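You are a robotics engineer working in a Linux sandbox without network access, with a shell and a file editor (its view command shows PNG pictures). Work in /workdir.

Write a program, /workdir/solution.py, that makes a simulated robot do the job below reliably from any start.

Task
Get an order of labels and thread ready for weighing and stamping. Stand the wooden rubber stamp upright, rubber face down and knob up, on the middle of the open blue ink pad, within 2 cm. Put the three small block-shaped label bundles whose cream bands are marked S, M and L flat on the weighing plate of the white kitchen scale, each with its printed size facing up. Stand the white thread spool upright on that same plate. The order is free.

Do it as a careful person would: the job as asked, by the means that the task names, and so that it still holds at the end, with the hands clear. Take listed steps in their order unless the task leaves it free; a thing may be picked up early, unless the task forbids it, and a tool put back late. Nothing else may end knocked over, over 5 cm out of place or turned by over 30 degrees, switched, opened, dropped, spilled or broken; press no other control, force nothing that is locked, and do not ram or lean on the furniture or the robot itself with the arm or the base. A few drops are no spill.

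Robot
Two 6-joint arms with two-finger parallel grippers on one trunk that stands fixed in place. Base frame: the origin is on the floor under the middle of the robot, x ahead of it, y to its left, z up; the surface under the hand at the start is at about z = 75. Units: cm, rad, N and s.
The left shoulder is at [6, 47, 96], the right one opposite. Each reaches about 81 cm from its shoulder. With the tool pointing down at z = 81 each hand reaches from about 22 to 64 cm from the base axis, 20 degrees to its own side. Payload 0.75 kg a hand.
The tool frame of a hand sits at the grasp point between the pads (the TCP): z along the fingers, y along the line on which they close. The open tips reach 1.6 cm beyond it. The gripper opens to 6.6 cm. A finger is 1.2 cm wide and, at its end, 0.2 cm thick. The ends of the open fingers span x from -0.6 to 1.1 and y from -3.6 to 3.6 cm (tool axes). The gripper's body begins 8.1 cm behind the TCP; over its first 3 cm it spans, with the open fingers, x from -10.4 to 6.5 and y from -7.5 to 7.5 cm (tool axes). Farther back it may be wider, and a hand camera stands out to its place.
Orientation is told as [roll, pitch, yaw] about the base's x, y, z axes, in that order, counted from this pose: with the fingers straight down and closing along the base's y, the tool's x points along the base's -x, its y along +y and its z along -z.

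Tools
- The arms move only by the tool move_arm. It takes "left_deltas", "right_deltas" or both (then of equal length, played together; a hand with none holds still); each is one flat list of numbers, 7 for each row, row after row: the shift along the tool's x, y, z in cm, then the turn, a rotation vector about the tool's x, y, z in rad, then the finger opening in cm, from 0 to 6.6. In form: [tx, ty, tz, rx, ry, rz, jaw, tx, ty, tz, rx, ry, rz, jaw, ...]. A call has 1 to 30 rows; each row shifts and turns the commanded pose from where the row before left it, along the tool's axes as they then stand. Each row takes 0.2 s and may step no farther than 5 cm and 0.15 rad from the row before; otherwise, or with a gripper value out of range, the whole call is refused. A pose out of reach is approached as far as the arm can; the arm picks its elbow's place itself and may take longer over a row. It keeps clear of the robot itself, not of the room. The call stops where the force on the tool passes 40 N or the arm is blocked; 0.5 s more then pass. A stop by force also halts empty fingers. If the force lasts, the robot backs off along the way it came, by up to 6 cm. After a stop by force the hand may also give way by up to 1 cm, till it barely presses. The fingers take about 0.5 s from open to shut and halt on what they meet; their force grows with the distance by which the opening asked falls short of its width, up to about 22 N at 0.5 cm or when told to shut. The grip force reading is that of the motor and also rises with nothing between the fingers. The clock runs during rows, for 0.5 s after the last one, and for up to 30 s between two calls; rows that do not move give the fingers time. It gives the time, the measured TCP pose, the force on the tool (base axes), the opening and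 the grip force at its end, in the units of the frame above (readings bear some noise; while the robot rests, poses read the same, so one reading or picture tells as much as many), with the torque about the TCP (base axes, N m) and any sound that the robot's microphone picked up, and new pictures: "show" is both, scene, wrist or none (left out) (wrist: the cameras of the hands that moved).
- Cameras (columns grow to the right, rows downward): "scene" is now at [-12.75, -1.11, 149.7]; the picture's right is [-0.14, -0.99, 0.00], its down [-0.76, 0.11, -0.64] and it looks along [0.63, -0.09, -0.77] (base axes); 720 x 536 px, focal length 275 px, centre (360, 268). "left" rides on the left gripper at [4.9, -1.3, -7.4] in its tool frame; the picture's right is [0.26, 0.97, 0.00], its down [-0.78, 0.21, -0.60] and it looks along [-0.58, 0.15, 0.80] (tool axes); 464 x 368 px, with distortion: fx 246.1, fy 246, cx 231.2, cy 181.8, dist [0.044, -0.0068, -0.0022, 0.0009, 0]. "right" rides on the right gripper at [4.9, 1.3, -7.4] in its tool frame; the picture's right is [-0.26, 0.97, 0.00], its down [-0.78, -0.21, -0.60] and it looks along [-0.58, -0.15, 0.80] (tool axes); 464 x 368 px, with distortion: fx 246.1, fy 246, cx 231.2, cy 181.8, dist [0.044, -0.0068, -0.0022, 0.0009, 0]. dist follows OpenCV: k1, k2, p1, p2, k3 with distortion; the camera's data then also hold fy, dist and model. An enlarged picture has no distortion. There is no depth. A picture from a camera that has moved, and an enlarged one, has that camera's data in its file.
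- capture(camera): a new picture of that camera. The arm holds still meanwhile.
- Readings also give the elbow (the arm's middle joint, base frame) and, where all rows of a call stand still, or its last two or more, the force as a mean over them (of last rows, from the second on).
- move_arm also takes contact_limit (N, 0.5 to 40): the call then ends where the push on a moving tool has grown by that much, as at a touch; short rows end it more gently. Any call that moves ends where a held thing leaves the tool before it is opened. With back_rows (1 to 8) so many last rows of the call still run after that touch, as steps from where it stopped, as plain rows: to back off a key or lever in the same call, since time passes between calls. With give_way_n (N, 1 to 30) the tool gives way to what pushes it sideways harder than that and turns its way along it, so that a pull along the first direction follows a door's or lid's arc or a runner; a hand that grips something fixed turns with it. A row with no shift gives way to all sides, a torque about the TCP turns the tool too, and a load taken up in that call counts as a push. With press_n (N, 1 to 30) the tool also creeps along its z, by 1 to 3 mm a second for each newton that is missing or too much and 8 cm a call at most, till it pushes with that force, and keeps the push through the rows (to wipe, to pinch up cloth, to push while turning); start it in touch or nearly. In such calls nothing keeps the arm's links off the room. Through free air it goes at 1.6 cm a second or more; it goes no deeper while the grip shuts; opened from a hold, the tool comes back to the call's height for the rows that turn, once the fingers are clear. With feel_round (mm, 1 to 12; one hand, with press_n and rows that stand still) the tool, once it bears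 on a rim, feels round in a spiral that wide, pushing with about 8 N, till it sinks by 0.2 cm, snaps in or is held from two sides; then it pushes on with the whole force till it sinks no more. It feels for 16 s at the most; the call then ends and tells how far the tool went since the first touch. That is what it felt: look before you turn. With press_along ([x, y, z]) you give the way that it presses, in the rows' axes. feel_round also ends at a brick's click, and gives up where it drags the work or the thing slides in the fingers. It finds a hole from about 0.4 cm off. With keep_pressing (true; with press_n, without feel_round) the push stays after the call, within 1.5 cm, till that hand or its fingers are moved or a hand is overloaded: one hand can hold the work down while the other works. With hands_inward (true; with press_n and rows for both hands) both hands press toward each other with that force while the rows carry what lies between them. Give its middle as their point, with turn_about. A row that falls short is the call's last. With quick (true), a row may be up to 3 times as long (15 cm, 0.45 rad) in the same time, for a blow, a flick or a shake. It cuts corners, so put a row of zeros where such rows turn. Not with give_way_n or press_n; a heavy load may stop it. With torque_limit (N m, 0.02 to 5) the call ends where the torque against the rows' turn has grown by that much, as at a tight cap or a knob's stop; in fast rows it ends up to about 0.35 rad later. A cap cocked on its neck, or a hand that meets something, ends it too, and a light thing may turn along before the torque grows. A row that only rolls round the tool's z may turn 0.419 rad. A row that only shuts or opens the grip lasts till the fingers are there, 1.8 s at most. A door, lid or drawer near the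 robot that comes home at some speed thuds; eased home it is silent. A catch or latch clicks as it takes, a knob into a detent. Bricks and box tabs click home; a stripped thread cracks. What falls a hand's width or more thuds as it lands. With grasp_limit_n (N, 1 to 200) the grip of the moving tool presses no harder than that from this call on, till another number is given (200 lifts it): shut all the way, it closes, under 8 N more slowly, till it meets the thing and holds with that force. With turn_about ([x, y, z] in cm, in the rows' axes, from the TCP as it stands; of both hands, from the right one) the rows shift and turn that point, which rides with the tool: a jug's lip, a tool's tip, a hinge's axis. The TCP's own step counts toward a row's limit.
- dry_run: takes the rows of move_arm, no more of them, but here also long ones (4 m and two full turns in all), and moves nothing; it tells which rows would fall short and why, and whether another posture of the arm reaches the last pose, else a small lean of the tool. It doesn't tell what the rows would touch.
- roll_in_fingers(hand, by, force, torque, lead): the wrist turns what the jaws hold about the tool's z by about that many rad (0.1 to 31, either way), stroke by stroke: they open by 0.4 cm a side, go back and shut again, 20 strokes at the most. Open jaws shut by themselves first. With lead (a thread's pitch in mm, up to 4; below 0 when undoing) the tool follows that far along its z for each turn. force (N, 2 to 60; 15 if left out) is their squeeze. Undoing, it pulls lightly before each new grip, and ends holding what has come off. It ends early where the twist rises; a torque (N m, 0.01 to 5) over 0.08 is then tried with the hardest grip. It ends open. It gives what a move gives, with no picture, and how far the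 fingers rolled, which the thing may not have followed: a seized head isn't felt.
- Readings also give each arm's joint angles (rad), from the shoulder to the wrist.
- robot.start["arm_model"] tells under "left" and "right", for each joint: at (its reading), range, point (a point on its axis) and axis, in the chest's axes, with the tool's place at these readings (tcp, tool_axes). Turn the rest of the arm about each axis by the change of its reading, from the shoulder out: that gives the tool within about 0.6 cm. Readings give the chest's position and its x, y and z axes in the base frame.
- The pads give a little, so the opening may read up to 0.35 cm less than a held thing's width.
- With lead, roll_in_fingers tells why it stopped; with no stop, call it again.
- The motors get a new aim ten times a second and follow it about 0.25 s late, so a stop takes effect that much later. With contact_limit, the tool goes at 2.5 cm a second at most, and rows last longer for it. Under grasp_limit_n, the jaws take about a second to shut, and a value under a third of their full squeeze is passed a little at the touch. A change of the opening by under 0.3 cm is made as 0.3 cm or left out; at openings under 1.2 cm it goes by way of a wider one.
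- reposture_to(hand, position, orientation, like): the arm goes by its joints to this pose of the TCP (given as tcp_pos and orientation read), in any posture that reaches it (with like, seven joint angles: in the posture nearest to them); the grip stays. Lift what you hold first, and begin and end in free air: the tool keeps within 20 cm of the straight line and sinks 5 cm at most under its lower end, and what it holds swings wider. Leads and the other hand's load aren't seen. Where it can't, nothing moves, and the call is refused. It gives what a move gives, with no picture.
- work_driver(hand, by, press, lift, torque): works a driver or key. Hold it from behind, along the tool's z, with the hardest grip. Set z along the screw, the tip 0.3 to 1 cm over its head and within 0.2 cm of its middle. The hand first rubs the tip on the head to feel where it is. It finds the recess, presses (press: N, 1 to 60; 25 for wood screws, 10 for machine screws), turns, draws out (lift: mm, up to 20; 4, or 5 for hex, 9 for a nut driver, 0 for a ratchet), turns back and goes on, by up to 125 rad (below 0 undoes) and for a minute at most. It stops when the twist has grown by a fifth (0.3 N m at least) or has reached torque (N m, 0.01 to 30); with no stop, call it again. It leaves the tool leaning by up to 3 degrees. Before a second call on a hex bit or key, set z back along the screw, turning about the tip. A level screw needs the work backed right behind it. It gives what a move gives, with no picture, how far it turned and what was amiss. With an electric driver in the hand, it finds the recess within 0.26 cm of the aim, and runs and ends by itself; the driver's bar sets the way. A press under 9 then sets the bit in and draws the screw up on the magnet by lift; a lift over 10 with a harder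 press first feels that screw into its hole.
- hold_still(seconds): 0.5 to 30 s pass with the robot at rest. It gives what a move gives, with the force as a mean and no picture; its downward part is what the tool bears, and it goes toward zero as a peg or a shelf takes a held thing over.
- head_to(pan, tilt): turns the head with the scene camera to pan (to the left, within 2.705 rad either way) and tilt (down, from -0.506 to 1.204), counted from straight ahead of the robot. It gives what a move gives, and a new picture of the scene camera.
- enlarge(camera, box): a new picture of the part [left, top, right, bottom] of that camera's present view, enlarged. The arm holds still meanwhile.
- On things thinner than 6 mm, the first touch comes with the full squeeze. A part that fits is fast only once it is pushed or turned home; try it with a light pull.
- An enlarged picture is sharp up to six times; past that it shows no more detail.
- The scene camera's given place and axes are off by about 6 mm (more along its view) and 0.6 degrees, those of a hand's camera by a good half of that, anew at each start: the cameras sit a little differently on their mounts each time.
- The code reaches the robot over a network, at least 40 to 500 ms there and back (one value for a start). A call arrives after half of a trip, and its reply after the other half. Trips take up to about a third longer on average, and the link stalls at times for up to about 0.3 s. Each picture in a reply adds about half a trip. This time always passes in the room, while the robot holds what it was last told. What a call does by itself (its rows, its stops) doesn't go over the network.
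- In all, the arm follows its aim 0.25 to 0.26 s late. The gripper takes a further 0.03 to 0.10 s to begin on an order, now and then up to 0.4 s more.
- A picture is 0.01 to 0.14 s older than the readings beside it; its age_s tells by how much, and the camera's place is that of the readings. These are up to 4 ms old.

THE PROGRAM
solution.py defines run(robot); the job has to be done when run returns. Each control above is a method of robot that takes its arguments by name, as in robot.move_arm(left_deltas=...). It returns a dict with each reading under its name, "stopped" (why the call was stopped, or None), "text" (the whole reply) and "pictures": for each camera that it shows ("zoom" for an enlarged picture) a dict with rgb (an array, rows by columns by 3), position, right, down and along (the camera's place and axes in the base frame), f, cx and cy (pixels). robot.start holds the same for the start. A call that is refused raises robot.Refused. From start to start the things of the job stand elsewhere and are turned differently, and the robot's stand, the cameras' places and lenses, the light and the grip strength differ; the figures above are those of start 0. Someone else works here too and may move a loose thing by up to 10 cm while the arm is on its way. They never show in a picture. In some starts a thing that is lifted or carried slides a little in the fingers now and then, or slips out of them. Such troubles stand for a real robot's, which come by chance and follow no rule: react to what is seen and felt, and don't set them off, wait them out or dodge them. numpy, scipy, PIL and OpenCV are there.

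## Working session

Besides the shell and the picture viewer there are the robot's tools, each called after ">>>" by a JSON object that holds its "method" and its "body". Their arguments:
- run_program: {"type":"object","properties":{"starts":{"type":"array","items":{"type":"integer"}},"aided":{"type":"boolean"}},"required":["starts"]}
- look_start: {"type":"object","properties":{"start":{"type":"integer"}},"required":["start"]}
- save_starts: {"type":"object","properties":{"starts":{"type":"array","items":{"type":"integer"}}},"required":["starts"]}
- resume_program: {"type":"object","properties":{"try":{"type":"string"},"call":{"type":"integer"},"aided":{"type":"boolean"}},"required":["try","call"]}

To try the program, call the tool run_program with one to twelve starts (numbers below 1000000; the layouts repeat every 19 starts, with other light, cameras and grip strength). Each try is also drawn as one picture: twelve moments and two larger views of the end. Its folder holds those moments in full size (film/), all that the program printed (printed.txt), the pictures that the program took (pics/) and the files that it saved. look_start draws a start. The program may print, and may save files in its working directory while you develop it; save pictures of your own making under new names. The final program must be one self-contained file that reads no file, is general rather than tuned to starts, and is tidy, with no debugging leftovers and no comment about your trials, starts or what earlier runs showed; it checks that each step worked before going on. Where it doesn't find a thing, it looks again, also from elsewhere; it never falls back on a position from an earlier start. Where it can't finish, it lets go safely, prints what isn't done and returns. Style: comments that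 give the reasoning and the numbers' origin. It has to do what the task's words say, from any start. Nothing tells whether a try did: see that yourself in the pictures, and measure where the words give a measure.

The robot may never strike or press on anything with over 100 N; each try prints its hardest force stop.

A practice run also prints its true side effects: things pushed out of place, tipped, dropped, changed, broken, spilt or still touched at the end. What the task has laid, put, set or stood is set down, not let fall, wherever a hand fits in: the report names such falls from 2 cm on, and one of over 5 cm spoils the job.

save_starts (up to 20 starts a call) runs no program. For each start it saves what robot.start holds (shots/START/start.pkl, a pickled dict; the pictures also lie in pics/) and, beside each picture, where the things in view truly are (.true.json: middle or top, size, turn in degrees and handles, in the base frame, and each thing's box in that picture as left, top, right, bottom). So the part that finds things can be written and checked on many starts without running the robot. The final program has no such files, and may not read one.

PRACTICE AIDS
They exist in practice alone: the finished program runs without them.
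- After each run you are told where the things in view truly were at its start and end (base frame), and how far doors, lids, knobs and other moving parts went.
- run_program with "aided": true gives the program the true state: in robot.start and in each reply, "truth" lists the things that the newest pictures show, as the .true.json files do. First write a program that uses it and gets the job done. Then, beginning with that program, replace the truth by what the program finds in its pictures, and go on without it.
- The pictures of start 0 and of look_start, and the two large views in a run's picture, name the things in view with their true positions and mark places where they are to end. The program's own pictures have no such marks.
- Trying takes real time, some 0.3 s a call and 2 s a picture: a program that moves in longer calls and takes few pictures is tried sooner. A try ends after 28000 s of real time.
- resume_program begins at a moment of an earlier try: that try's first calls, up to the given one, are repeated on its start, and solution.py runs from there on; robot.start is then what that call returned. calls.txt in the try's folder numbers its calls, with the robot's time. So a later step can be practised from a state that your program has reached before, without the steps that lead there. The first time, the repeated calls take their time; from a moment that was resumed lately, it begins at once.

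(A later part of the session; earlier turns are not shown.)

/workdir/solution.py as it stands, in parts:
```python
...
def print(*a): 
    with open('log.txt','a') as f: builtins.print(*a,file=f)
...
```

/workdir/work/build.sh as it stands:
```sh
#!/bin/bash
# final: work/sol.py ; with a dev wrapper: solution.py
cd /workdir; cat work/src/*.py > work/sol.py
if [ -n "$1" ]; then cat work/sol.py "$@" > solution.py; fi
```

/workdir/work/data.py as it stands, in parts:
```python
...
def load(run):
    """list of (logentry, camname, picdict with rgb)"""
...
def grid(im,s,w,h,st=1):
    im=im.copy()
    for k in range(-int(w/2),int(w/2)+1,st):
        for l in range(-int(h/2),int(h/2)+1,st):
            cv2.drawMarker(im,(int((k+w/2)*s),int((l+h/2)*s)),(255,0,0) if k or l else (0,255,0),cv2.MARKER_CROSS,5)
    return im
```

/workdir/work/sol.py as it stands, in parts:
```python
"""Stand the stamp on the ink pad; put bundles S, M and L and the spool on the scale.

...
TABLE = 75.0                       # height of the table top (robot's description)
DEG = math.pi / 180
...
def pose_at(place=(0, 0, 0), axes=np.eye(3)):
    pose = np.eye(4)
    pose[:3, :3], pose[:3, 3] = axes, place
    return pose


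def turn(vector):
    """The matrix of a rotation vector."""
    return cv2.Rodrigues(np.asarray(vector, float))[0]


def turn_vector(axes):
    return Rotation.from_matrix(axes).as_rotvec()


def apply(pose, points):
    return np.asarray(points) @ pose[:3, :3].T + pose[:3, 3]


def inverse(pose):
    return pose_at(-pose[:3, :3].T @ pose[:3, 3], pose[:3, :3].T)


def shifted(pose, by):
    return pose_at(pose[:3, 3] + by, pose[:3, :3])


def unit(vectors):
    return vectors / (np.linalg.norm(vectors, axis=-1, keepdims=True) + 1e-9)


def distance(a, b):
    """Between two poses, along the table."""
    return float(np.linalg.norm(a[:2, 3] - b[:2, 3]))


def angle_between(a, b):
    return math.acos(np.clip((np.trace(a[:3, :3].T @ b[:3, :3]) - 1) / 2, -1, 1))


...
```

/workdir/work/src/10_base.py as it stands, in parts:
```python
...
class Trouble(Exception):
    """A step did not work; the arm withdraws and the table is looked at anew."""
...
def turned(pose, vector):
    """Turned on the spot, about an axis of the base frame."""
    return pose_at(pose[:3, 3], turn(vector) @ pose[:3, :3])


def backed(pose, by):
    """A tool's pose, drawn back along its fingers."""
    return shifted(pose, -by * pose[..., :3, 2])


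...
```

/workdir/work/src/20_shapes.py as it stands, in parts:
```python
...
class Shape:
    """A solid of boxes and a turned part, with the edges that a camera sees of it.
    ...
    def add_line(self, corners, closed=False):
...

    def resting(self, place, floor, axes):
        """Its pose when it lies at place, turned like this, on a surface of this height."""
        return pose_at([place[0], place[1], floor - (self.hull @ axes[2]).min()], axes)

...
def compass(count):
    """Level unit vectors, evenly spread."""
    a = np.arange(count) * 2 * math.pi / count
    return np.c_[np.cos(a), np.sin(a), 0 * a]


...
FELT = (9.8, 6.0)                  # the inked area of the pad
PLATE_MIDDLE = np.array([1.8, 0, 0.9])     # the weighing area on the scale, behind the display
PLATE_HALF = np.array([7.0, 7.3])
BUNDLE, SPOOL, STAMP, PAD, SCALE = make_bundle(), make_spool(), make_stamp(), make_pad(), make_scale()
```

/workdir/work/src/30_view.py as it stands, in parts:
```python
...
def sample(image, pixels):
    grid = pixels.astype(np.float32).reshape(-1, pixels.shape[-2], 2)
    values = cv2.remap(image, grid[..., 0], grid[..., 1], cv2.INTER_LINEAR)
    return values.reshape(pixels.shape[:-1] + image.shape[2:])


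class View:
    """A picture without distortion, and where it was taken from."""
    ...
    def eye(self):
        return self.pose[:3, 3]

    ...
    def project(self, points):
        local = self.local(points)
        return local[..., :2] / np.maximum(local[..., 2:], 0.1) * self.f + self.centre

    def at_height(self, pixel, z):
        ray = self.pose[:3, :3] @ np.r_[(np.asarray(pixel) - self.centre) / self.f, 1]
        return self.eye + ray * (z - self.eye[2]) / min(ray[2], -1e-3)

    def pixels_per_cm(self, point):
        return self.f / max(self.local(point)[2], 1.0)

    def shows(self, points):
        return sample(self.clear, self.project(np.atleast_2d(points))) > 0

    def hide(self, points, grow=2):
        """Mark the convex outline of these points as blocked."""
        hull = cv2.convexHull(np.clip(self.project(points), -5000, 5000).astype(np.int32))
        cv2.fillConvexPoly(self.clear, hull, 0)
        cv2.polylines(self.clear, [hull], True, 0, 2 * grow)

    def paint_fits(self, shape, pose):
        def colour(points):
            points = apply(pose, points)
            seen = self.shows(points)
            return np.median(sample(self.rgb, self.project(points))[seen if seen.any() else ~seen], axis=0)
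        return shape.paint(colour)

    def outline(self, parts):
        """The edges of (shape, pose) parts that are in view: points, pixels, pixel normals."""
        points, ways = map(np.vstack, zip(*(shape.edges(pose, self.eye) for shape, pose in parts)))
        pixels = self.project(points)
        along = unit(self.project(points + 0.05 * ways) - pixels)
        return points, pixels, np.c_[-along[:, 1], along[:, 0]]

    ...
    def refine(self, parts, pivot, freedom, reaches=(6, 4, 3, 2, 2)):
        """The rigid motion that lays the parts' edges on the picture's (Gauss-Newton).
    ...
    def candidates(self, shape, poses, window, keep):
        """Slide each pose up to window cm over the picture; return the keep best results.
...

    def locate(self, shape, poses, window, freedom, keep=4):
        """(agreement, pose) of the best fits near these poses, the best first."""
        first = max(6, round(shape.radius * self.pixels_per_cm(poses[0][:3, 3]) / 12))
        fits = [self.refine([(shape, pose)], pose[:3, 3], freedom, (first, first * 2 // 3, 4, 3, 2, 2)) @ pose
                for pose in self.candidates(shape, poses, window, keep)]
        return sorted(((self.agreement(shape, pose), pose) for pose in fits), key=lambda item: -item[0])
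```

```bash
cd /workdir; cat > work/src/40_arm.py <<'E'


# ---------------------------------------------------------------- cameras and arms

DOWN = np.diag([-1.0, 1.0, -1.0])          # the tool's axes at orientation [0, 0, 0]
UPPER_ARM, FOREARM, WRIST = 30.6, 30.0, 20.0       # lengths, from robot.start["arm_model"]
TIP = 1.6                                  # the fingertips lie this far beyond the TCP
PAD_X = 0.36                               # and their middle this far along the tool's x
WIDEST = 6.6
GAZE = unit(np.array([-0.58, 0, 0.8]))     # a hand camera looks this way, through the TCP
SQUEEZE = 16.0                             # N: far more than these light things need, yet harmless


def finger_points(gap, side, length):
    """The corners of one tapering finger, every cm up from its tip (tool frame)."""
    return np.array([[x, side * (gap / 2 + y), TIP - h] for h in range(length + 1)
                     for x in (-0.15 - 0.2 * h, 0.85 + 0.36 * h) for y in (0, 0.25 + 0.36 * h)])


def hand_points(gap):
    """The fingers, the camera and the underside of the gripper's body (robot's description)."""
    return np.vstack([finger_points(gap, -1, 7), finger_points(gap, 1, 7), grid((4, 5.8), (-2.2, 0, 2.2), (-6.4,)),
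                      grid(np.linspace(-10.4, 6.5, 9), np.linspace(-7.5, 7.5, 8), (-8.1,))])


def finger_outline(gap):
    """The edges of the fingers that stand against the background in the hand's camera."""
    shape = Shape([4, 4, 4])
    for side in (-1, 1):
        for line in ([[-0.12, 0, 0], [-0.93, 0, -4.5]], [[0.83, 0.2, 0], [1.44, 1.0, -2.5]],
                     [[-0.12, 0, 0], [0.83, 0, 0]]):
            shape.add_line((np.array(line) + [0, gap / 2, TIP]) * [1, side, 1])
    return shape


def enlarged(robot, camera, whole, points):
    """The picture of the part of the whole view that holds these points; sharp up to six times."""
    size = np.array(whole.rgb.shape[1::-1], float)
    pixels = whole.project(points)
    half = size / 2 * np.clip((np.ptp(pixels, axis=0) / size).max(), 1 / 6, 1)
    middle = np.clip((pixels.min(0) + pixels.max(0)) / 2, half, size - half)
    box = [int(round(edge)) for edge in (*(middle - half), *(middle + half))]
    return robot.enlarge(camera=camera, box=box)["pictures"]["zoom"]


class Head:
    def __init__(self, robot):
        self.robot = robot
        self.whole = View(robot.head_to(pan=0.0, tilt=0.95)["pictures"]["scene"])     # at the table's middle

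    def close_up(self, points):
        return View(enlarged(self.robot, "scene", self.whole, points))


class Arm:
    """One arm.  Its pose is the hand's true one, in the frame in which the head sees the table.

    The joints' friction lets the hand stop up to 2 cm short of a command.  So each
    move is sent as the step from where the hand is to where it should be: this never
    overshoots, and repeating it takes up what is left.
    """

    def __init__(self, robot, name):
        self.robot, self.name = robot, name
        self.shoulder = np.add(robot.start["chest position"], robot.start["arm_model"][name]["point"][1])
        # Corrections of the readings, found with the hand's camera.
        self.offset, self.tilt, self.mount = np.zeros(3), np.eye(3), np.zeros(3)
        self.calibrated = False
        self.jaw = WIDEST
        self.hold = None                   # the held thing's pose in the tool frame
        self.whole = None
        self.read(robot.start)

    def read(self, reply):
        axes = Rotation.from_euler("xyz", reply[self.name + "_orientation"]).as_matrix() @ DOWN
        self.reading = pose_at(reply[self.name + "_tcp_pos"], axes)
        self.gap = reply[self.name + "_finger_gap"]

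    @property
    def pose(self):
        return pose_at(self.reading[:3, 3] + self.offset, self.tilt @ self.reading[:3, :3])

    @property
    def rest(self):
        """Beside the table's working area, where the arm hides none of it from the head."""
        return pose_at(self.shoulder + [22, 0, 4], DOWN)

    def bearing(self, place):
        return math.atan2(place[1] - self.shoulder[1], place[0] - self.shoulder[0])

    def strain(self, poses):
        """Per pose: 0 for an easy posture, more toward the arm's limits, infinite beyond them."""
        axes = self.tilt.T @ poses[:, :3, :3]
        wrist = poses[:, :3, 3] - self.offset - WRIST * axes[..., 2] - self.shoulder
        span = np.linalg.norm(wrist, axis=1)
        outward = unit(wrist * [1, 1, 0])
        slope = (np.arcsin(wrist[:, 2] / span)
                 - np.arccos(np.clip((FOREARM ** 2 + span ** 2 - UPPER_ARM ** 2) / (2 * FOREARM * span), -1, 1)))
        forearm = outward * np.cos(slope)[:, None] + np.outer(np.sin(slope), Z)
        across = np.cross(Z, outward)
        along = np.einsum("ki,kij->kj", forearm, axes)
        pitch = np.arccos(np.clip(along[:, 2], -1, 1))
        forearm_roll = np.arctan2((across * axes[..., 2]).sum(1), (np.cross(across, forearm) * axes[..., 2]).sum(1))
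        hand_roll = np.arctan2(along[:, 1], -along[:, 0])
        # Near full stretch (60.6) friction reads as a force that stops the arm.  The wrist
        # bends by 2.2 rad at most, and near 0 the forearm would have to whip round.
        possible = ((20 < span) & (span < 57) & (0.3 < pitch) & (pitch < 2.08)
                    & (np.abs(forearm_roll) < 1.5) & (np.abs(hand_roll) < 2.6))
        effort = ((np.maximum(span - 49, 0) / 4) ** 2 + (np.maximum(0.7 - pitch, 0) / 0.2) ** 2
                  + (forearm_roll / 0.9) ** 2 + (hand_roll / 1.8) ** 4)
        return np.where(possible, effort, np.inf)

    def between(self, start, end, count):
        """count + 1 poses along the straight line.

        The turn is spread evenly as seen from the shoulder, so that the wrist does not
        take the way round through its stop.
        """
        first, last = (turn(-self.bearing(pose[:3, 3]) * Z) @ pose[:3, :3] for pose in (start, end))
        vector = turn_vector(first.T @ last)
        return np.array([pose_at(place, turn(self.bearing(place) * Z) @ first @ turn(vector * share))
                         for place, share in zip(np.linspace(start[:3, 3], end[:3, 3], count + 1),
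                                                 np.linspace(0, 1, count + 1))])

    def send(self, rows, **options):
        reply = self.robot.move_arm(**{self.name + "_deltas": [float(v) for v in np.ravel(rows)]}, **options)
        self.read(reply)
        if reply["stopped"]:
            raise Trouble(f"the {self.name} arm stopped: {reply['stopped']}")

    def go(self, pose, pace=4.0):
        """One straight move, at pace cm a row (0.2 s) and 0.12 rad a row at most."""
        target = pose_at(pose[:3, 3] - self.offset, self.tilt.T @ pose[:3, :3])
        count = max(1, math.ceil(np.linalg.norm(target[:3, 3] - self.reading[:3, 3]) / pace))
        while True:
            poses = self.between(self.reading, target, count)
            if angle_between(poses[:-1], poses[1:]).max() < min(0.12, 0.07 * pace):
                break
            count += 1
        steps = [inverse(a) @ b for a, b in zip(poses, poses[1:])]
        rows = [[*step[:3, 3], *turn_vector(step[:3, :3]), self.jaw] for step in steps]
        for first in range(0, count, 30):
            self.send(rows[first:first + 30])

    def settle(self, pose, pace=1.5, within=0.25):
        """Go to the pose and make up for the lag."""
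        for _ in range(7):
            self.go(pose, pace)
            error = np.linalg.norm(self.pose[:3, 3] - pose[:3, 3])
            if error < within and angle_between(self.pose, pose) < 2.5 * DEG:
                return
        if error > within + 0.4 or angle_between(self.pose, pose) > 5 * DEG:
            raise Trouble(f"the {self.name} arm does not get where it should")

    def set_jaw(self, opening):
        self.jaw = opening
        self.send([[0, 0, 0, 0, 0, 0, opening]] * 2, grasp_limit_n=SQUEEZE)

    def corrected(self, picture):
        """The view of a picture of this hand's camera, from where it truly is, less the fingers."""
        view = View(picture)
        view.pose = self.pose @ pose_at(self.mount) @ inverse(self.reading) @ view.pose
        for side in (-1, 1):
            view.hide(apply(self.pose, finger_points(self.gap, side, 7)), grow=4)
        return view

    def snapshot(self):
        reply = self.robot.capture(camera=self.name)
        self.read(reply)
        return reply["pictures"][self.name]

    def look(self):
        self.whole = self.corrected(self.snapshot())
        return self.whole

    def close_up(self, points):
        return self.corrected(enlarged(self.robot, self.name, self.whole, points))

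    def calibrate_mount(self, picture):
        """The camera sits up to 1 cm off its given place; the fingers in its picture tell how."""
        view, fingers = View(picture), finger_outline(self.gap)
        fits = [view.refine([(fingers, pose)], pose[:3, 3], [0.5, 0.5, 0.5, 0, 0, 0], (12, 8, 5, 3, 2, 2)) @ pose
                for pose in (self.reading @ pose_at(shift) for shift in grid(*[(-0.5, 0, 0.5)] * 3))]
        best = max(fits, key=lambda pose: view.agreement(fingers, pose))
        if view.agreement(fingers, best) < 0.5:
            raise Trouble(f"the {self.name} camera does not make out the fingers")
        self.mount = -(inverse(self.reading) @ best)[:3, 3]

    def correct(self, motion):
        """Things appeared moved by motion: so the hand truly is moved the other way."""
        true = inverse(motion) @ self.pose
        self.offset, self.tilt = true[:3, 3] - self.reading[:3, 3], true[:3, :3] @ self.reading[:3, :3].T
E
cat > work/src/50_find.py <<'E'


# ---------------------------------------------------------------- finding the things

AREA = np.array([[18.0, -54.0], [66.0, 52.0]])     # the part of the table that the hands reach
ON_FLOOR = [1, 1, 0, 0, 0, 0.2]                    # a fit's freedom when the thing lies on a known surface
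SURE = 0.5                                         # true fits agree by 0.6 to 0.9, false ones seldom by 0.5

# Middle lines of the printed letters on the band, in cm.
LETTERS = {"S": [(0.28, 0.62), (0.2, 0.79), (-0.03, 0.84), (-0.27, 0.78), (-0.33, 0.58), (-0.18, 0.42), (0.13, 0.28),
                 (0.29, 0.1), (0.22, -0.11), (-0.03, -0.17), (-0.28, -0.1), (-0.37, 0.1)],
           "M": [(-0.41, -0.17), (-0.41, 0.85), (0, -0.1), (0.41, 0.85), (0.41, -0.17)],
           "L": [(-0.23, 0.85), (-0.23, -0.14), (0.33, -0.14)]}


def letter_pattern(stroke):
    """The band's middle, 1.9 x 1.9 cm at 20 pixels a cm.  Its blank sides rule out XL and the like."""
    def pixels(points):
        return np.rint((np.array(points) + 0.95) * 80).astype(np.int32)
    image = np.full((152, 152), 255, np.uint8)
    cv2.polylines(image, [pixels(stroke)], False, 0, 16)
    cv2.rectangle(image, *map(tuple, pixels([(-0.66, -0.8), (0.66, -0.45)]).tolist()), 170, -1)    # "50 pcs"
    return cv2.GaussianBlur(cv2.resize(image, (38, 38), interpolation=cv2.INTER_AREA), (0, 0), 1.2)


PATTERNS = {letter: letter_pattern(stroke) for letter, stroke in LETTERS.items()}


def read_band(view, pose):
    """(letter, pose with z on the printed side); the letter is None if no print is seen."""
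    if pose[:3, 2] @ (view.eye - pose[:3, 3]) < 0:
        pose = pose @ pose_at(axes=turn(math.pi * X))
    steps = (np.arange(44) - 21.5) / 20
    face = grid(steps, steps, (BUNDLE.size[2] / 2,)).reshape(44, 44, 3).swapaxes(0, 1)
    grey = cv2.cvtColor(sample(view.rgb, view.project(apply(pose, face.reshape(-1, 3))).reshape(44, 44, 2)),
                        cv2.COLOR_RGB2GRAY)
    grey = cv2.GaussianBlur(grey, (0, 0), 0.8)
    likeness = {letter: max(cv2.matchTemplate(np.ascontiguousarray(image), pattern, cv2.TM_CCOEFF_NORMED).max()
                            for image in (grey, grey[::-1, ::-1]))
                for letter, pattern in PATTERNS.items()}
    second, best = sorted(likeness, key=likeness.get)[-2:]
    if likeness[best] > max(0.62, likeness[second] + 0.08):
        return best, pose
    return None, pose @ pose_at(axes=turn(math.pi * X))


class Thing:
    def __init__(self, name, shape, letter=None):
        self.name, self.shape, self.letter = name, shape, letter
        self.pose = None           # as last seen, or as a hand left it
        self.seen = False          # a close look has shown it at that pose
        self.set_down = None       # where a hand set it down
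        self.failed = []           # grasps that came to nothing

    @property
    def floor(self):
        return apply(self.pose, self.shape.hull)[:, 2].min()

    @property
    def top(self):
        return apply(self.pose, self.shape.hull)[:, 2].max()

    @property
    def upright(self):
        return (abs(self.pose[2, 2]) if self.shape is SPOOL else self.pose[2, 2]) > 0.97

    def covers(self, place):
        return (np.abs(apply(inverse(self.pose), place)) < self.shape.size / 2).all()


class Table:
    """What is known of the things on the table."""

    def __init__(self):
        self.scale, self.pad = Thing("the scale", SCALE), Thing("the ink pad", PAD)
        self.stamp, self.spool = Thing("the stamp", STAMP), Thing("the spool", SPOOL)
        self.bundles = [Thing("bundle " + letter, BUNDLE, letter) for letter in LETTERS]
        self.things = [self.scale, self.pad, self.stamp, self.spool, *self.bundles]
        self.unread = []           # poses of bundles that show no letter

    def seated(self, view, shape, pose):
        """The pose, slid along the line of sight onto the scale, the pad or the table."""
        pixel, height = view.project(pose[:3, 3]), shape.resting((0, 0), 0, pose[:3, :3])[2, 3]
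        for support in (self.scale, self.pad):
            if support.seen and shape.grips:
                place = view.at_height(pixel, support.top + height)
                if support.covers([*place[:2], support.pose[2, 3]]):
                    return pose_at(place, pose[:3, :3])
        return pose_at(view.at_height(pixel, TABLE + height), pose[:3, :3])

    def fits(self, view, shape, place, window, keep):
        """(agreement, pose) of the shape, lying any way within window cm of place."""
        found = []
        floor = place[2] - shape.size[2] / 2
        for pose in view.candidates(shape, shape.poses(place, floor, shape.rests, 10), window, keep):
            if view.paint_fits(shape, pose):
                pose = view.fit(shape, self.seated(view, shape, pose), ON_FLOOR)
                found.append((view.agreement(shape, pose), pose))
        return found

    def is_taken(self, pose):
        return any(thing.seen and thing.covers(pose[:3, 3]) for thing in self.things)

    def inspect(self, camera, shape, place, window):
        """Take a close look at this place; if it shows a missing thing of this shape, note it."""
        view = camera.close_up(place + (shape.radius + window) * compass(8))
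        found = [fit for fit in self.fits(view, shape, place, window, 12) if not self.is_taken(fit[1])]
        agreement, pose = max(found, key=lambda fit: fit[0], default=(0, None))
        if agreement < SURE:
            return
        letter = None
        if shape is BUNDLE:
            letter, pose = read_band(view, pose)
            self.unread = [other for other in self.unread if distance(other, pose) > 2]
            if letter is None:
                self.unread.append(pose)
        for thing in self.things:
            if thing.shape is shape and thing.letter == letter and not thing.seen:
                thing.pose, thing.seen = pose, True

    def check(self, camera, view):
        """Find the things that lie where they are expected."""
        self.unread = []
        for thing in self.things:
            if thing.seen:
                pose = view.fit(thing.shape, thing.pose, ON_FLOOR)
                thing.seen = (view.agreement(thing.shape, pose) > 0.8 * SURE and distance(pose, thing.pose) < 0.5
                              and angle_between(pose, thing.pose) < 8 * DEG and view.paint_fits(thing.shape, pose))
        for thing in self.things:
            if not thing.seen and thing.pose is not None:
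                self.inspect(camera, thing.shape, thing.pose[:3, 3], 2.5)

    def missing(self, shape=None):
        return [thing for thing in self.things if not thing.seen and shape in (None, thing.shape)]

    def search(self, camera, view):
        """Seek the missing things all over the view, in tiles within which the perspective is much the same."""
        for shape in (SCALE, PAD, STAMP, SPOOL, BUNDLE):
            if not self.missing(shape):
                continue
            half = max(3.5, 0.08 * (view.eye[2] - TABLE), 0.7 * shape.radius)
            tiles = grid(*(np.arange(low + half, high + half, 2 * half) for low, high in AREA.T),
                         (TABLE + shape.size[2] / 2,))
            found = [fit for tile in tiles if view.frames(tile) for fit in self.fits(view, shape, tile, 1.3 * half, 4)]
            tried = []
            for agreement, pose in sorted(found, key=lambda fit: -fit[0]):
                if agreement < 0.7 * SURE or not self.missing(shape) or len(tried) == 6:
                    break
                if not self.is_taken(pose) and all(distance(pose, other) > 2 for other in tried):
                    tried.append(pose)
                    self.inspect(camera, shape, pose[:3, 3], 1.5)

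    def adopt_unread(self):
        """A bundle that shows no letter from any side is the missing one that was nearest, print down."""
        for thing in self.missing(BUNDLE):
            if self.unread:
                self.unread.sort(key=lambda pose: 0 if thing.pose is None else -distance(pose, thing.pose))
                thing.pose, thing.seen = self.unread.pop(), True
E
python3 - <<'E'
p='/workdir/work/src/30_view.py'
s=open(p).read()
i=s.index('    def locate(')
s=s[:i]+'''    def fit(self, shape, pose, freedom):
        """The best pose near this one; it may be off by a twelfth of the shape's radius."""
        first = max(6, round(shape.radius * self.pixels_per_cm(pose[:3, 3]) / 12))
        return self.refine([(shape, pose)], pose[:3, 3], freedom, (first, first * 2 // 3, 4, 3, 2, 2)) @ pose

    def locate(self, shape, pose, window, freedom):
        """(agreement, pose) of the best fit within window cm and 20 degrees; of equals, the nearest."""
        poses = [turned(pose, yaw * DEG * Z) for yaw in ((0,) if shape.is_round(pose) else (0, -7, 7, -14, 14))]
        fits = [self.fit(shape, start, freedom) for start in [pose, *self.candidates(shape, poses, window, 4)]]
        return max(((self.agreement(shape, fit), fit) for fit in fits),
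                   key=lambda item: item[0] - 0.03 * distance(item[1], pose))
'''
s=s.replace('''    def shows(self, points):''','''    def frames(self, point):
        return self.local(point)[2] > 5 and (np.abs(self.project(point) - self.centre) < self.rgb.shape[1::-1]
                                             * np.array(0.55)).all()

    def shows(self, points):''')
open(p,'w').write(s)
p='/workdir/work/src/20_shapes.py'
s=open(p).read()
s=s.replace('''    def resting(self, place, floor, axes):''','''    def is_round(self, pose):
        """Whether it looks the same at every yaw."""
        return not self.boxes and abs(pose[2, 2]) > 0.97

    def resting(self, place, floor, axes):''')
open(p,'w').write(s)
E
cat > work/src/60_plan.py <<'E'


# ---------------------------------------------------------------- planning a move

CARRY = 1.7            # a load passes this high over things: the hand wavers by 1 cm, and a slip falls little
TIP_ROOM = 0.35        # fingertips stay this far over the surface: the error of the hand's height
HIGH = TABLE + 15      # an empty hand travels above this; the stamp on the pad is 9 high

Grasp = namedtuple("Grasp", "tool hold opening width")      # hold: the thing's pose in the tool frame
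Goals = namedtuple("Goals", "poses effort floor support")   # support: the thing to set it on, or None
Plan = namedtuple("Plan", "effort arm thing grasp goal support")


class Obstacles:
    """Things as upright blocks, and the robot's own platform (up to x = 18, 8.3 over the table)."""

    def __init__(self, things):
        blocks = [([-32, 0], np.eye(2), [50, 100], TABLE + 8.3)]
        for thing in things:
            a = unit(thing.pose[:2, np.abs(thing.pose[2, :3]).argmin()])
            axes = np.array([a, [-a[1], a[0]]])
            blocks.append((thing.pose[:2, 3], axes, np.abs(axes @ thing.pose[:2, :3]) @ thing.shape.size / 2,
                           thing.top))
        self.middles, self.axes, self.halves, self.tops = map(np.array, zip(*blocks))

    def gaps(self, points):
        """How far each point is beside and above each block."""
        local = np.einsum("...bj,bij->...bi", points[..., None, :2] - self.middles, self.axes)
        return np.linalg.norm(np.maximum(np.abs(local) - self.halves, 0), axis=-1), points[..., 2:] - self.tops

    def crowding(self, clouds, floor):
        """Per cloud of points: 0 with 1.8 cm of room or more, infinite under 0.5 (the map's error)."""
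        beside, above = self.gaps(clouds)
        room = np.hypot(beside, np.maximum(above, 0))[..., self.tops > floor + 0.1].min((1, 2))
        return np.where(room > 0.5, 4 * np.maximum(1.8 - room, 0) ** 2, np.inf)

    def lift(self, clouds):
        """How much each cloud has to rise to pass over the table and whatever is within 1.2 cm or so."""
        beside, above = self.gaps(clouds)
        over_blocks = (-above - 6 * np.maximum(beside - 1.2, 0)).max((1, 2))
        return CARRY + np.maximum(over_blocks, TABLE - clouds[..., 2].min(1))


def leaning(tools):
    """A hand that leans is more awkward, and sees less."""
    return (np.arccos(np.clip(-tools[:, 2, 2], -1, 1)) / (22 * DEG)) ** 2


def grounding(tools, opening, floor):
    """Infinite where the hand would touch the surface; the body, far from the TCP, needs 1 cm."""
    points = hand_points(opening)
    heights = tools[:, 2, :3] @ points.T + tools[:, 2, 3:] - floor
    return np.where((heights > np.where(points[:, 2] < -5, 1.0, 0.05)).all(1), 0, np.inf)


def grasp_of(thing, grip, side, lean):
    """The fingers close along the level, and lean about that line."""
    closing = thing.pose[:3, :3] @ grip.closing
    level = unit(closing * [1, 1, 0])
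    along = turn(lean * level) @ -Z
    axes = np.array([np.cross(side * level, along), side * level, along]).T
    tool = pose_at(apply(thing.pose, grip.point) - axes @ [PAD_X, 0, TIP - grip.depth], axes)
    short = thing.floor + TIP_ROOM - apply(tool, finger_points(0, 1, 0))[:, 2].min()
    tool = backed(tool, max(short, 0) / math.cos(lean))
    return Grasp(tool, inverse(tool) @ turned(thing.pose, np.cross(closing, level)),
                 min(grip.width + 2.6, WIDEST), grip.width)


def standoff(tool, thing):
    """The pose from which the fingers go down round the thing: 1.5 cm over its top."""
    lowest = apply(tool, finger_points(0, 1, 0))[:, 2].min()
    return backed(tool, (thing.top + 1.5 - lowest) / -tool[2, 2])


def overhead(tool):
    """The high pose from which the hand comes down to this one, the thing in its camera's view."""
    pose = backed(tool, 7)
    return shifted(pose, max(HIGH - pose[2, 3], 0) * Z)


def grasps(arm, thing, obstacles):
    """(effort, grasp) for the ways in which this arm can take the thing, the easiest first."""
    found = [(grip.effort, grasp_of(thing, grip, side, lean * DEG))
             for grip in thing.shape.grips if abs(thing.pose[2, :3] @ grip.closing) < 0.13
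             for side in (1, -1) for lean in range(-54, 55, 6)]
    tools = np.array([grasp.tool for _, grasp in found])
    approaches = np.array([standoff(tool, thing) for tool in tools])
    efforts = ([effort for effort, _ in found] + leaning(tools) + arm.strain(tools)
               + 0.1 * arm.strain(np.array([overhead(pose) for pose in approaches])))
    for tool in thing.failed:
        efforts += 4 * (angle_between(tools, tool) < 30 * DEG)
    result = []
    for effort, (_, grasp), approach in zip(efforts, found, approaches):
        if effort < np.inf:
            clouds = apply(np.linspace(grasp.tool, approach, 4), hand_points(grasp.opening))
            effort += obstacles.crowding(clouds, thing.floor).max()
            result.append((effort + grounding(grasp.tool[None], grasp.opening, thing.floor)[0], grasp))
    return sorted((item for item in result if item[0] < np.inf), key=lambda item: item[0])


def best_goal(arm, grasp, goals, obstacles, limit=np.inf):
    """(effort, goal pose): the easiest of the goals for a thing held like this, if under limit."""
    tools = goals.poses @ inverse(grasp.hold)
    efforts = (goals.effort + leaning(tools) + arm.strain(tools) + 0.1 * arm.strain(shifted(tools, 4 * Z))
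               + (angle_between(tools, grasp.tool) / (100 * DEG)) ** 2)
    best = (limit, None)
    order = np.argsort(efforts)
    for batch in np.split(order, np.arange(20, len(order), 20)):
        if efforts[batch[0]] >= best[0]:
            break
        total = (efforts[batch] + grounding(tools[batch], grasp.opening, goals.floor)
                 + np.maximum(*(obstacles.crowding(apply(backed(tools[batch], by), hand_points(grasp.opening)),
                                                   goals.floor) for by in (0, 3))))
        if total.min() < best[0]:
            best = (total.min(), goals.poses[batch[total.argmin()]])
    return best


def route(arm, shape, grasp, start, end, obstacles):
    """The lowest way for a held thing, as the ends of level legs; None if the arm has none.

    It rather bends round a tall thing than passes over it.
    """
    points = np.vstack([hand_points(grasp.width), apply(grasp.hold, shape.hull)])
    legs = 1 + int(max(distance(start, end) / 4, angle_between(start, end) / 0.35))
    line = arm.between(start, end, 3 * legs)
    sideways = np.cross(Z, unit(end[:3, 3] - start[:3, 3]))
    best = (np.inf, None)
    for bulge, skew in [(0, 1), *itertools.product((-9, -6, -3, 3, 6, 9), (0.6, 1, 1.7))]:
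        poses = shifted(line, np.outer(bulge * np.sin(math.pi * np.linspace(0, 1, len(line)) ** skew), sideways))
        poses[:, 2, 3] += obstacles.lift(apply(poses, points))
        heights = poses[:, 2, 3].copy()
        for leg in range(legs):
            poses[3 * leg + 1:3 * leg + 4, 2, 3] = heights[3 * leg:3 * leg + 4].max()
        # Behind the start and the goal lies clutter that the map does not hold.
        overshoot = max(poses[:, 0, 3].max() - max(start[0, 3], end[0, 3]), 0)
        effort = (poses[:, 2, 3].max() + poses[:, 2, 3].mean() + 0.15 * abs(bulge) + overshoot
                  + 0.1 * arm.strain(poses).max())
        if effort < best[0]:
            best = (effort, poses[3::3])
    return best[1]


def plan_move(arms, thing, goals, obstacles):
    """The easiest plan to bring the thing to one of the goals, or None."""
    best = None
    for arm in arms if len(goals.poses) else ():
        for effort, grasp in grasps(arm, thing, obstacles):
            more, goal = best_goal(arm, grasp, goals, obstacles, best.effort - effort if best else np.inf)
            if goal is not None and route(arm, thing.shape, grasp, grasp.tool, goal @ inverse(grasp.hold),
                                          obstacles) is not None:
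                best = Plan(effort + more, arm, thing, grasp, goal, goals.support)
    return best


def viewpoint(arm, place, away):
    """A pose, above all things, from which the hand's camera sees place at about away cm beyond the TCP."""
    poses = []
    for yaw, lean in itertools.product((0, -30, 30), range(-24, 43, 6)):
        axes = turn((arm.bearing(place) + yaw * DEG) * Z) @ turn(-lean * DEG * Y) @ DOWN
        pose = pose_at(place - away * axes @ GAZE, axes)
        poses.append(shifted(pose, max(HIGH - 2 - pose[2, 3], 0) * Z))
    poses = np.array(poses)
    # Slant makes a view poor: the camera looks straightest down with the fingers leaning inward.
    efforts = arm.strain(poses) + 12 * (1 + poses[:, 2, :3] @ GAZE)
    return poses[efforts.argmin()] if efforts.min() < np.inf else None
E
cat > work/src/70_job.py <<'E'


# ---------------------------------------------------------------- the job

def area_corners(low=AREA[0, 1], high=AREA[1, 1]):
    return grid(AREA[:, 0], (low, high), (TABLE, TABLE + 8))


class Job:
    def __init__(self, robot):
        self.robot = robot
        self.arms = [Arm(robot, "left"), Arm(robot, "right")]
        self.table = Table()
        self.loads = [*self.table.bundles, self.table.stamp, self.table.spool]
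        self.head = self.overview = None

    # ---- looking

    def views(self):
        """The table from ever more sides: through the head, then from above through the hands."""
        yield self.head, self.overview
        for low, high in ((-54, -10), (-22, 22), (10, 52)):
            yield self.head, self.head.close_up(area_corners(low, high))
        for arm in self.arms:
            self.calibrate(arm)
            for place in grid((28, 50), np.sign(arm.shoulder[1]) * np.array([2, 20, 38]), (TABLE,)):
                pose = viewpoint(arm, place, 18)
                if pose is not None:
                    arm.go(pose)
                    yield arm, arm.look()
            self.park(arm)

    def survey(self):
        self.head = self.head or Head(self.robot)
        self.overview = self.head.close_up(area_corners())
        self.table.check(self.head, self.overview)
        try:
            for camera, view in self.views():
                self.table.search(camera, view)
                if not self.table.missing():
                    break
        finally:
            for arm in self.arms:
                self.park(arm)
        self.table.adopt_unread()

    def calibrate(self, arm):
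        """Learn how the hand truly lies, some degrees off its readings, from a look at the scale."""
        scale = self.table.scale
        if arm.calibrated or not scale.seen:
            return
        pose = viewpoint(arm, apply(scale.pose, PLATE_MIDDLE - 2 * X), 14)
        if pose is None:
            raise Trouble(f"the {arm.name} hand cannot get a look at the scale")
        arm.jaw = 5.0                                  # both fingers are then well inside the picture
        arm.go(pose)
        picture = arm.snapshot()
        arm.calibrate_mount(picture)
        view = arm.corrected(picture)
        _, found = view.locate(SCALE, scale.pose, 5, [2, 2, 1, 0.08, 0.08, 0.08])
        motion = found @ inverse(scale.pose)
        parts = [(thing.shape, motion @ thing.pose) for thing in self.table.things
                 if thing.seen and view.frames(thing.pose[:3, 3])]
        motion = view.refine(parts, view.eye, [1, 1, 1, 0.05, 0.05, 0.05], (9, 6, 4, 3, 2, 2)) @ motion
        # The readings are off by 6 degrees at most, the head camera by 2 cm.
        if (view.agreement(SCALE, motion @ scale.pose) < SURE or angle_between(motion, np.eye(4)) > 10 * DEG
                or np.linalg.norm((motion @ arm.pose - arm.pose)[:3, 3]) > 3.5):
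            raise Trouble("the scale is not where it was")
        arm.correct(motion)
        arm.calibrated = True

    @staticmethod
    def sight(arm, view, thing):
        """Make sure that the thing is still there.  A small difference is the error of the hand's readings."""
        agreement, pose = view.locate(thing.shape, thing.pose, 2.5, [1, 1, 0.3, 0, 0, 0.2])
        if agreement < 0.8 * SURE or distance(pose, thing.pose) > 2.2 or not view.paint_fits(thing.shape, pose):
            thing.seen = False
            raise Trouble(f"{thing.name} is not where it was")
        arm.offset = arm.offset + thing.pose[:3, 3] - pose[:3, 3]
        if not thing.shape.is_round(pose):
            thing.pose = pose_at(thing.pose[:3, 3], pose[:3, :3])

    # ---- deciding

    def support_for(self, thing):
        return self.table.pad if thing is self.table.stamp else self.table.scale

    def plate_margin(self, shape, pose):
        """How far the thing stays inside the weighing plate's edge."""
        points = apply(inverse(self.table.scale.pose) @ pose, shape.hull) - PLATE_MIDDLE
        return (PLATE_HALF - np.abs(points[:, :2])).min()

    def is_placed(self, thing):
        support = self.support_for(thing)
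        if not (thing.seen and support.seen and thing.upright and abs(thing.floor - support.top) < 0.3):
            return False
        if thing is self.table.stamp:
            return distance(thing.pose, support.pose) < 1.3        # 2 cm, less the error of seeing it
        return self.plate_margin(thing.shape, thing.pose) > 0

    def obstacles(self, but):
        return Obstacles([thing for thing in self.table.things if thing is not but and thing.pose is not None])

    def goals(self, thing, poses, efforts, floor, support):
        """Those of the poses at which the thing itself has room."""
        poses = np.array(poses).reshape(-1, 4, 4)
        efforts = efforts + self.obstacles(thing).crowding(apply(poses, thing.shape.hull), floor)
        return Goals(poses[efforts < np.inf], efforts[efforts < np.inf], floor, support)

    @staticmethod
    def uprights(thing, axes=np.eye(3)):
        return [(axes, 360)] + [(axes @ turn(math.pi * X), 360)] * (thing.shape is SPOOL)

    def destination(self, thing):
        support = self.support_for(thing)
        rests = self.uprights(thing, support.pose[:3, :3])
        if thing is self.table.stamp:
            # Turned by more than 23 degrees, the rubber would reach past the felt.
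            poses = np.array(STAMP.poses(support.pose[:3, 3], support.top, rests, 10))
            efforts = 8 * np.maximum(np.abs(poses[:, :3, 0] @ support.pose[:3, 1]) - 0.25, 0)
            return self.goals(thing, poses, efforts, support.top, support)
        spots = apply(support.pose, PLATE_MIDDLE + grid(*[np.linspace(-4, 4, 5)] * 2, (0,)))
        poses = np.array([pose for spot in spots for pose in thing.shape.poses(spot, support.top, rests, 15)
                          if self.plate_margin(thing.shape, pose) > 0.8])
        # Corners first, which leaves room for the rest.
        efforts = 0.7 * (5.7 - distance(poses, support.pose @ pose_at(PLATE_MIDDLE)))
        return self.goals(thing, poses, efforts, support.top, support)

    def parking(self, thing, rests, near):
        """Goals on bare table, the nearer to near the better."""
        spots = [spot for spot in grid(np.arange(25, 50, 4), np.arange(-40, 41, 4), (TABLE,))
                 if self.overview.is_plain(spot, thing.shape.radius + 1.5)]
        spots.sort(key=lambda spot: distance(pose_at(spot), near))
        poses = np.array([pose for spot in spots[:30] for pose in thing.shape.poses(spot, TABLE, rests, 15)])
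        poses = poses.reshape(-1, 4, 4)
        return self.goals(thing, poses, 0.2 * distance(poses, near), TABLE, None)

    def stopovers(self, thing):
        """Where to put a thing that no hand can bring home in one go."""
        if thing.upright:
            # Hand it over: set it down where the other arm reaches it, before the robot's middle.
            yield self.parking(thing, self.uprights(thing), pose_at([26, -0.3 * thing.pose[1, 3], 0]))
            return
        yield self.parking(thing, self.uprights(thing), thing.pose)
        if thing.shape is BUNDLE:          # print down: a wrist gives a quarter turn at a time
            yield self.parking(thing, [(turn(side * 90 * DEG * X), 360) for side in (1, -1)], thing.pose)

    def next_plan(self):
        waiting = [thing for thing in self.loads
                   if thing.seen and self.support_for(thing).seen and not self.is_placed(thing)]
        waiting.sort(key=lambda thing: len(thing.failed) // 3)
        for goal_sets in (lambda thing: [self.destination(thing)], self.stopovers):
            for thing in waiting:
                for goals in goal_sets(thing):
                    plan = plan_move(self.arms, thing, goals, self.obstacles(thing))
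                    if plan:
                        return plan
        return None

    # ---- moving

    def park(self, arm):
        if distance(arm.pose, arm.rest) > 4:
            if arm.pose[2, 3] < HIGH - 1:
                arm.settle(shifted(arm.pose, (HIGH - arm.pose[2, 3]) * Z), pace=2.5, within=2.0)
            arm.go(arm.rest)

    def take(self, arm, thing, grasp):
        """Look from afar and from near, go down, shut; returns the grasp as it came out."""
        arm.jaw = grasp.opening
        taken = inverse(thing.pose) @ grasp.tool
        arm.settle(overhead(standoff(grasp.tool, thing)), pace=4.0, within=1.2)
        self.sight(arm, arm.look(), thing)
        arm.settle(standoff(thing.pose @ taken, thing), within=0.4)
        self.sight(arm, arm.look(), thing)
        arm.settle(thing.pose @ taken, pace=1.0)
        thing.seen = False
        hold = inverse(arm.pose) @ thing.pose
        arm.set_jaw(0.0)
        if abs(arm.gap - grasp.width + 0.15) > 0.5:
            arm.set_jaw(grasp.opening)
            raise Trouble(f"the fingers did not close properly on {thing.name}")
        # Shutting centres the thing between the fingers and squares it to them.
        arm.hold = shifted(grasp.hold, (hold - grasp.hold)[:3, 3] * [1, 0, 1])
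        return grasp._replace(hold=arm.hold)

    def carry(self, arm, thing, grasp, goal):
        legs = route(arm, thing.shape, grasp, arm.pose, goal @ inverse(grasp.hold), self.obstacles(thing))
        if legs is None:
            raise Trouble(f"there is no way on for {thing.name}")
        for leg in legs:
            for _ in range(5):             # friction swallows the first 2 cm of a rise
                if arm.pose[2, 3] > leg[2, 3] - 0.4:
                    break
                arm.go(shifted(arm.pose, (leg[2, 3] - arm.pose[2, 3]) * Z), pace=1.0)
            arm.go(leg, pace=1.2)
            thing.pose = arm.pose @ grasp.hold
            if abs(arm.gap - grasp.width + 0.15) > 0.5:
                raise Trouble(f"{thing.name} has slipped")

    def lower(self, arm, tool):
        """Go down in small steps till the hand stops following: the thing then bears on its support."""
        arm.settle(shifted(tool, 1.0 * Z), pace=0.8, within=0.3)
        stalls = 0
        for _ in range(10):
            before = arm.pose[2, 3]
            arm.go(pose_at([*tool[:2, 3], before - 0.4], tool[:3, :3]))
            stalls = stalls + 1 if before - arm.pose[2, 3] < 0.15 else 0
            if stalls >= (2 if arm.pose[2, 3] < tool[2, 3] + 0.5 else 4):
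                arm.go(shifted(arm.pose, 0.4 * (stalls - 0.5) * Z))        # take the push off again
                return
        raise Trouble("the hand found nothing to set its load on")

    def let_go(self, arm, thing, grasp):
        thing.pose = arm.pose @ grasp.hold
        arm.set_jaw(grasp.opening)
        arm.hold = None
        arm.settle(standoff(arm.pose, thing), pace=1.0, within=1.0)

    def move(self, plan):
        arm, thing = plan.arm, plan.thing
        self.calibrate(arm)
        grasp = self.take(arm, thing, plan.grasp)
        arm.look()
        self.carry(arm, thing, grasp, plan.goal)
        view = arm.look()
        if plan.support:
            view.hide(apply(arm.pose @ grasp.hold, thing.shape.hull), grow=6)
            self.sight(arm, view, plan.support)
        self.lower(arm, plan.goal @ inverse(grasp.hold))
        self.let_go(arm, thing, grasp)

    def work(self):
        for arm in self.arms:
            self.park(arm)
        for _ in range(8):
            self.survey()
            plan = self.next_plan()
            if plan is None:
                break
            try:
                self.move(plan)
            except Trouble as trouble:
                print("trouble:", trouble)
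                plan.thing.failed.append(plan.grasp.tool)
                if plan.arm.hold is not None:
                    plan.arm.set_jaw(plan.grasp.opening)
                    plan.arm.hold = None
            self.park(plan.arm)
        left = [thing.name for thing in self.loads if not self.is_placed(thing)]
        print("not done: " + ", ".join(left) if left else "done")


def run(robot):
    Job(robot).work()
E
python3 - <<'E'
p='/workdir/work/src/30_view.py'
s=open(p).read()
s=s.replace('''    def outline(self, parts):''','''    def is_plain(self, place, radius):
        """Whether a round patch of the table is all of one colour, so that nothing lies there."""
        points = place + np.vstack([r * compass(24) for r in np.arange(0.5, radius, 0.5)])
        colours = np.sqrt(sample(self.rgb, self.project(points)) / 255)
        return self.shows(points).all() and np.abs(colours - np.median(colours, axis=0)).max() < 0.2

    def outline(self, parts):''')
open(p,'w').write(s)
E
cat > work/plan_test.py <<'E'
import sys,time;sys.path.insert(0,'work')
from data import *
import sol as S
class R: pass
def truth_poses(T):
    o={}
    for t in T:
        sh={'label bundle':S.BUNDLE,'thread spool':S.SPOOL,'rubber stamp':S.STAMP,'ink pad':S.PAD,'kitchen scale':S.SCALE}.get(t['name'])
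        if sh and t['centre'][0]<64: o.setdefault(sh,[]).append(S.pose_at([*t['centre'][:2],75+sh.size[2]/2],S.turn(S.Z*(t['yaw']+90*(sh is S.SCALE))*S.DEG)))
    return o
class Plain:
    def __init__(s,job):s.job=job
    def is_plain(s,p,r):
        return s.job.obstacles(None).gaps(np.array([p]))[0].min()>r and p[0]<s.job.table.scale.pose[0,3]+6
def setup(i):
    r=R();r.start=pickle.load(open(f'shots/{i}/start.pkl','rb'))
    P=truth_poses(json.load(open(sorted(glob.glob(f'shots/{i}/pics/*scene.true.json'))[0]))['things'])
    P.setdefault(S.SCALE,[S.pose_at([44,-10,75.9])])
    job=S.Job(r)
    for t in job.table.things: t.pose=P[t.shape].pop();t.seen=True
    job.overview=Plain(job)
    return job
def simulate(job,tag):
    out=[];t0=time.time()
    for k in range(12):
        p=job.next_plan()
        if p is None:break
        end=p.goal@S.inverse(p.grasp.hold)
        legs=S.route(p.arm,p.thing.shape,p.grasp,p.grasp.tool,end,job.obstacles(p.thing))
        h=max(S.apply(l@p.grasp.hold,p.thing.shape.hull)[:,2].min() for l in legs)-75
        rel=(p.goal[:2,3]-job.table.scale.pose[:2,3]-[1.8,0]) if p.support is job.table.scale else p.goal[:2,3]
        out.append('%s%s%s e%.0f l%d%s h%.0f (%.0f %.0f)'%(p.thing.name[-5:] if not p.thing.letter else p.thing.letter,':'+p.arm.name[0],'' if p.support else ' VIA',p.effort,np.degrees(np.arccos(-p.grasp.tool[2,2])),'x' if p.grasp.width>4 else '',h,*rel))
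        p.thing.pose=p.goal
    print(tag,'%.0fs'%(time.time()-t0),'OK' if all(map(job.is_placed,job.loads)) else 'FAIL',' | '.join(out))
if __name__=='__main__':
    for i in range(19): simulate(setup(i),i)
E
work/build.sh; python3 work/plan_test.py
```

```text
0 2s OK S:r e1 l0 h4 (-4 -4) | M:r e2 l5 h4 (2 -4) | L:r e2 l11 h5 (-4 4) | stamp:l e0 l5 h3 (40 24) | spool:l e6 l17 h4 (2 4)
1 2s OK S:r e1 l5 h4 (-4 -4) | M:r e4 l11 h4 (2 -4) | L:r e5 l11 h4 (-4 4) | stamp:l e5 l17 h3 (42 21) | spool:l e21 l47 h4 (4 4)
2 2s OK S:r e1 l0 h4 (-4 -4) | M:r e3 l5 h4 (-4 4) | L:r e1 l5 h4 (2 -4) | stamp:l e2 l11 h3 (47 9) | spool:r e3 l17 h4 (2 4)
3 2s OK S:r e3 l11 h4 (-4 -4) | M:r e5 l11 h4 (2 -4) | L:r e8 l23 h4 (-4 4) | stamp:l e0 l0 h3 (45 40) | spool:l e5 l17 h4 (2 4)
4 2s OK S:r e7 l23 h4 (-4 -4) | M:r e8 l23 h4 (2 -4) | L:r e10 l29 h5 (-2 4) | stamp:l e0 l0 h3 (48 38) | spool:l e9 l29 h4 (4 4)
5 2s OK S:r e4 l11 h4 (-2 -4) | M:r e5 l17 h4 (-4 2) | L:r e11 l29x h4 (4 -4) | stamp:l e0 l0 h3 (48 33) | spool:l e14 l35 h4 (2 4)
6 2s OK S:r e3 l11 h4 (-4 -4) | M:r e7 l17 h4 (2 -4) | L:r e8 l23 h5 (-2 4) | stamp:l e0 l0 h3 (35 25) | spool:l e5 l17 h4 (4 4)
7 2s OK S:r e1 l0 h4 (-2 -4) | M:r e3 l5 h4 (-4 2) | L:r e6 l0x h4 (4 -4) | stamp:l e2 l11 h3 (48 30) | spool:r e3 l11 h4 (-0 4)
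8 2s OK S:r e1 l5 h4 (-4 -4) | M:r e2 l5 h4 (2 -4) | L:r e2 l5 h5 (-2 4) | stamp:l e0 l0 h3 (36 29) | spool:l e13 l35 h4 (4 4)
9 2s OK S:r e2 l11 h4 (-2 -4) | M:r e4 l11 h4 (-4 2) | L:r e6 l11x h4 (4 -4) | stamp:l e4 l17 h3 (48 20) | spool:r e7 l29 h4 (4 4)
10 2s OK S:r e2 l0 h4 (-4 -4) | M:r e4 l11 h4 (2 -4) | L:r e3 l17 h5 (-4 4) | stamp:l e0 l5 h3 (33 20) | spool:r e7 l23 h4 (4 2)
11 2s OK S:r e0 l0 h4 (-4 -4) | M:r e2 l5 h4 (4 -4) | L:r e4 l5 h4 (-4 4) | stamp:l e0 l5 h3 (44 32) | spool:l e7 l17 h4 (2 4)
12 1s OK S:r e4 l0 h4 (-4 -4) | M:r e2 l5 h4 (-4 4) | L:r e2 l5 h4 (2 -4) | stamp:l e6 l23 h3 (37 18) | spool:r e4 l23 h4 (4 4)
13 2s OK S:r e0 l0 h4 (-4 -4) | M:r e3 l5 h4 (4 -4) | L:r e3 l5 h4 (-4 4) | stamp:l e1 l0 h3 (44 17) | spool:l e7 l17 h4 (2 4)
14 2s OK S:r e2 l5 h4 (-2 -4) | M:r e2 l5 h4 (-4 4) | L:r e4 l11 h5 (4 -2) | stamp:l e2 l11 h3 (46 20) | spool:r e4 l17 h4 (4 4)
15 2s OK S:r e1 l0 h4 (-4 -4) | M:r e4 l11 h4 (2 -4) | L:r e6 l11 h4 (-4 4) | stamp:l e1 l11 h3 (36 24) | spool:l e8 l23 h4 (2 4)
16 2s OK S:r e1 l0 h4 (-4 -4) | M:r e3 l0 h4 (2 -4) | L:r e2 l5 h4 (-4 4) | stamp:l e2 l17 h3 (48 17) | spool:l e15 l35 h4 (2 4)
17 2s OK S:r e2 l5 h4 (-4 -4) | M:r e5 l5 h4 (2 -4) | L:r e4 l11 h5 (-4 4) | stamp:l e2 l17 h3 (52 28) | spool:l e22 l41 h4 (-0 4)
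18 2s OK S:r e0 l0 h4 (-4 -4) | M:r e3 l5 h4 (2 -4) | L:r e2 l5 h5 (-4 4) | stamp:l e0 l0 h3 (46 30) | spool:l e13 l35 h4 (2 4)
```

```bash
cd /workdir; cat > work/dev.py <<'E'


# ================================================================ development logging
import pickle, sys, traceback, time
np.set_printoptions(precision=2, suppress=True, linewidth=200)
_LOG, _LINES = [], []
def note(*a): _LINES.append(' '.join(str(x) for x in a))
def _strip(r):
    d = {k: v for k, v in r.items() if k != 'pictures'}
    d['pictures'] = {c: {k: v for k, v in p.items() if k != 'rgb'} for c, p in r.get('pictures', {}).items()}
    return d
class Proxy:
    def __init__(s, robot):
        s._r = robot; s.start = robot.start; s.Refused = robot.Refused
        _LOG.append(('start', {}, _strip(robot.start)))
    def __getattr__(s, name):
        def call(**k):
            who = '<'.join(f.name for f in traceback.extract_stack()[-2:-6:-1] if f.name not in ('send', 'go', 'work', 'run', 'snapshot', 'enlarged'))
            r = getattr(s._r, name)(**k)
            _LOG.append((name, k, _strip(r)))
            n = len(_LOG) - 1
            if name == 'move_arm':
                side = 'left' if 'left_deltas' in k else 'right'
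                rows = np.reshape(k[side + '_deltas'], (-1, 7))
                note(n, '%.0fs' % r['time_s'], side[0], who, 'n%d' % len(rows), 'p', np.array(r[side + '_tcp_pos']), 'F', np.round(r[side + '_contact_force']),
                     'gap', r[side + '_finger_gap'], r[side + '_gripper_force'], r['stopped'] or '')
            else:
                note(n, name, k.get('camera', ''), who)
            return r
        return call
def _wrap(cls, name, after):
    f = cls.__dict__[name]
    static = isinstance(f, staticmethod)
    g = f.__func__ if static else f
    def w(*a, **k):
        r = g(*a, **k); after(r, *a, **k); return r
    setattr(cls, name, staticmethod(w) if static else w)
def _p(pose): return '%s yaw %.0f up %s' % (pose[:3, 3], math.degrees(math.atan2(pose[1, 0], pose[0, 0])), np.round(pose[2, :3], 1))
_NAMES = {BUNDLE: 'bundle', SPOOL: 'spool', STAMP: 'stamp', PAD: 'pad', SCALE: 'scale'}
_wrap(View, 'locate', lambda r, v, sh, pose, *a: note('  # locate', _NAMES[sh], '%.2f' % r[0], 'd', r[1][:3, 3] - pose[:3, 3], 'ang %.1f' % math.degrees(angle_between(r[1], pose))))
_wrap(Table, 'fits', lambda r, t, v, sh, place, window, keep: keep > 4 and note('  # close', _NAMES[sh], ['%.2f %s' % (a, _p(p)) for a, p in sorted(r, key=lambda x: -x[0])[:1]]))
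_wrap(Arm, 'correct', lambda r, a, m: note('  # calib', a.name, 'offset', a.offset, 'tilt', np.degrees(turn_vector(a.tilt)), 'mount', a.mount))
_wrap(Job, 'next_plan', lambda r, j: r and note('  # PLAN', r.thing.name, r.arm.name, 'e %.1f' % r.effort, 'lean %.0f' % math.degrees(math.acos(-r.grasp.tool[2, 2])), 'w', r.grasp.width, 'from', _p(r.thing.pose), 'to', _p(r.goal), r.support and r.support.name))
_wrap(Job, 'survey', lambda r, j: note('  # SURVEY', 'missing', [t.name for t in j.table.missing()], 'cpu %.0f' % time.process_time()))
_print = print
def print(*a): note('  # PRINT', *a); _print(*a)
_run = run
def run(robot):
    try:
        _run(Proxy(robot))
    except Exception:
        note(traceback.format_exc()); raise
    finally:
        open('log.txt', 'w').write('\n'.join(_LINES) + '\n')
        pickle.dump(_LOG, open('log.pkl', 'wb'))
E
work/build.sh work/dev.py; python3 -c "import solution"; rm -rf __pycache__
```

```text
(no output)
```

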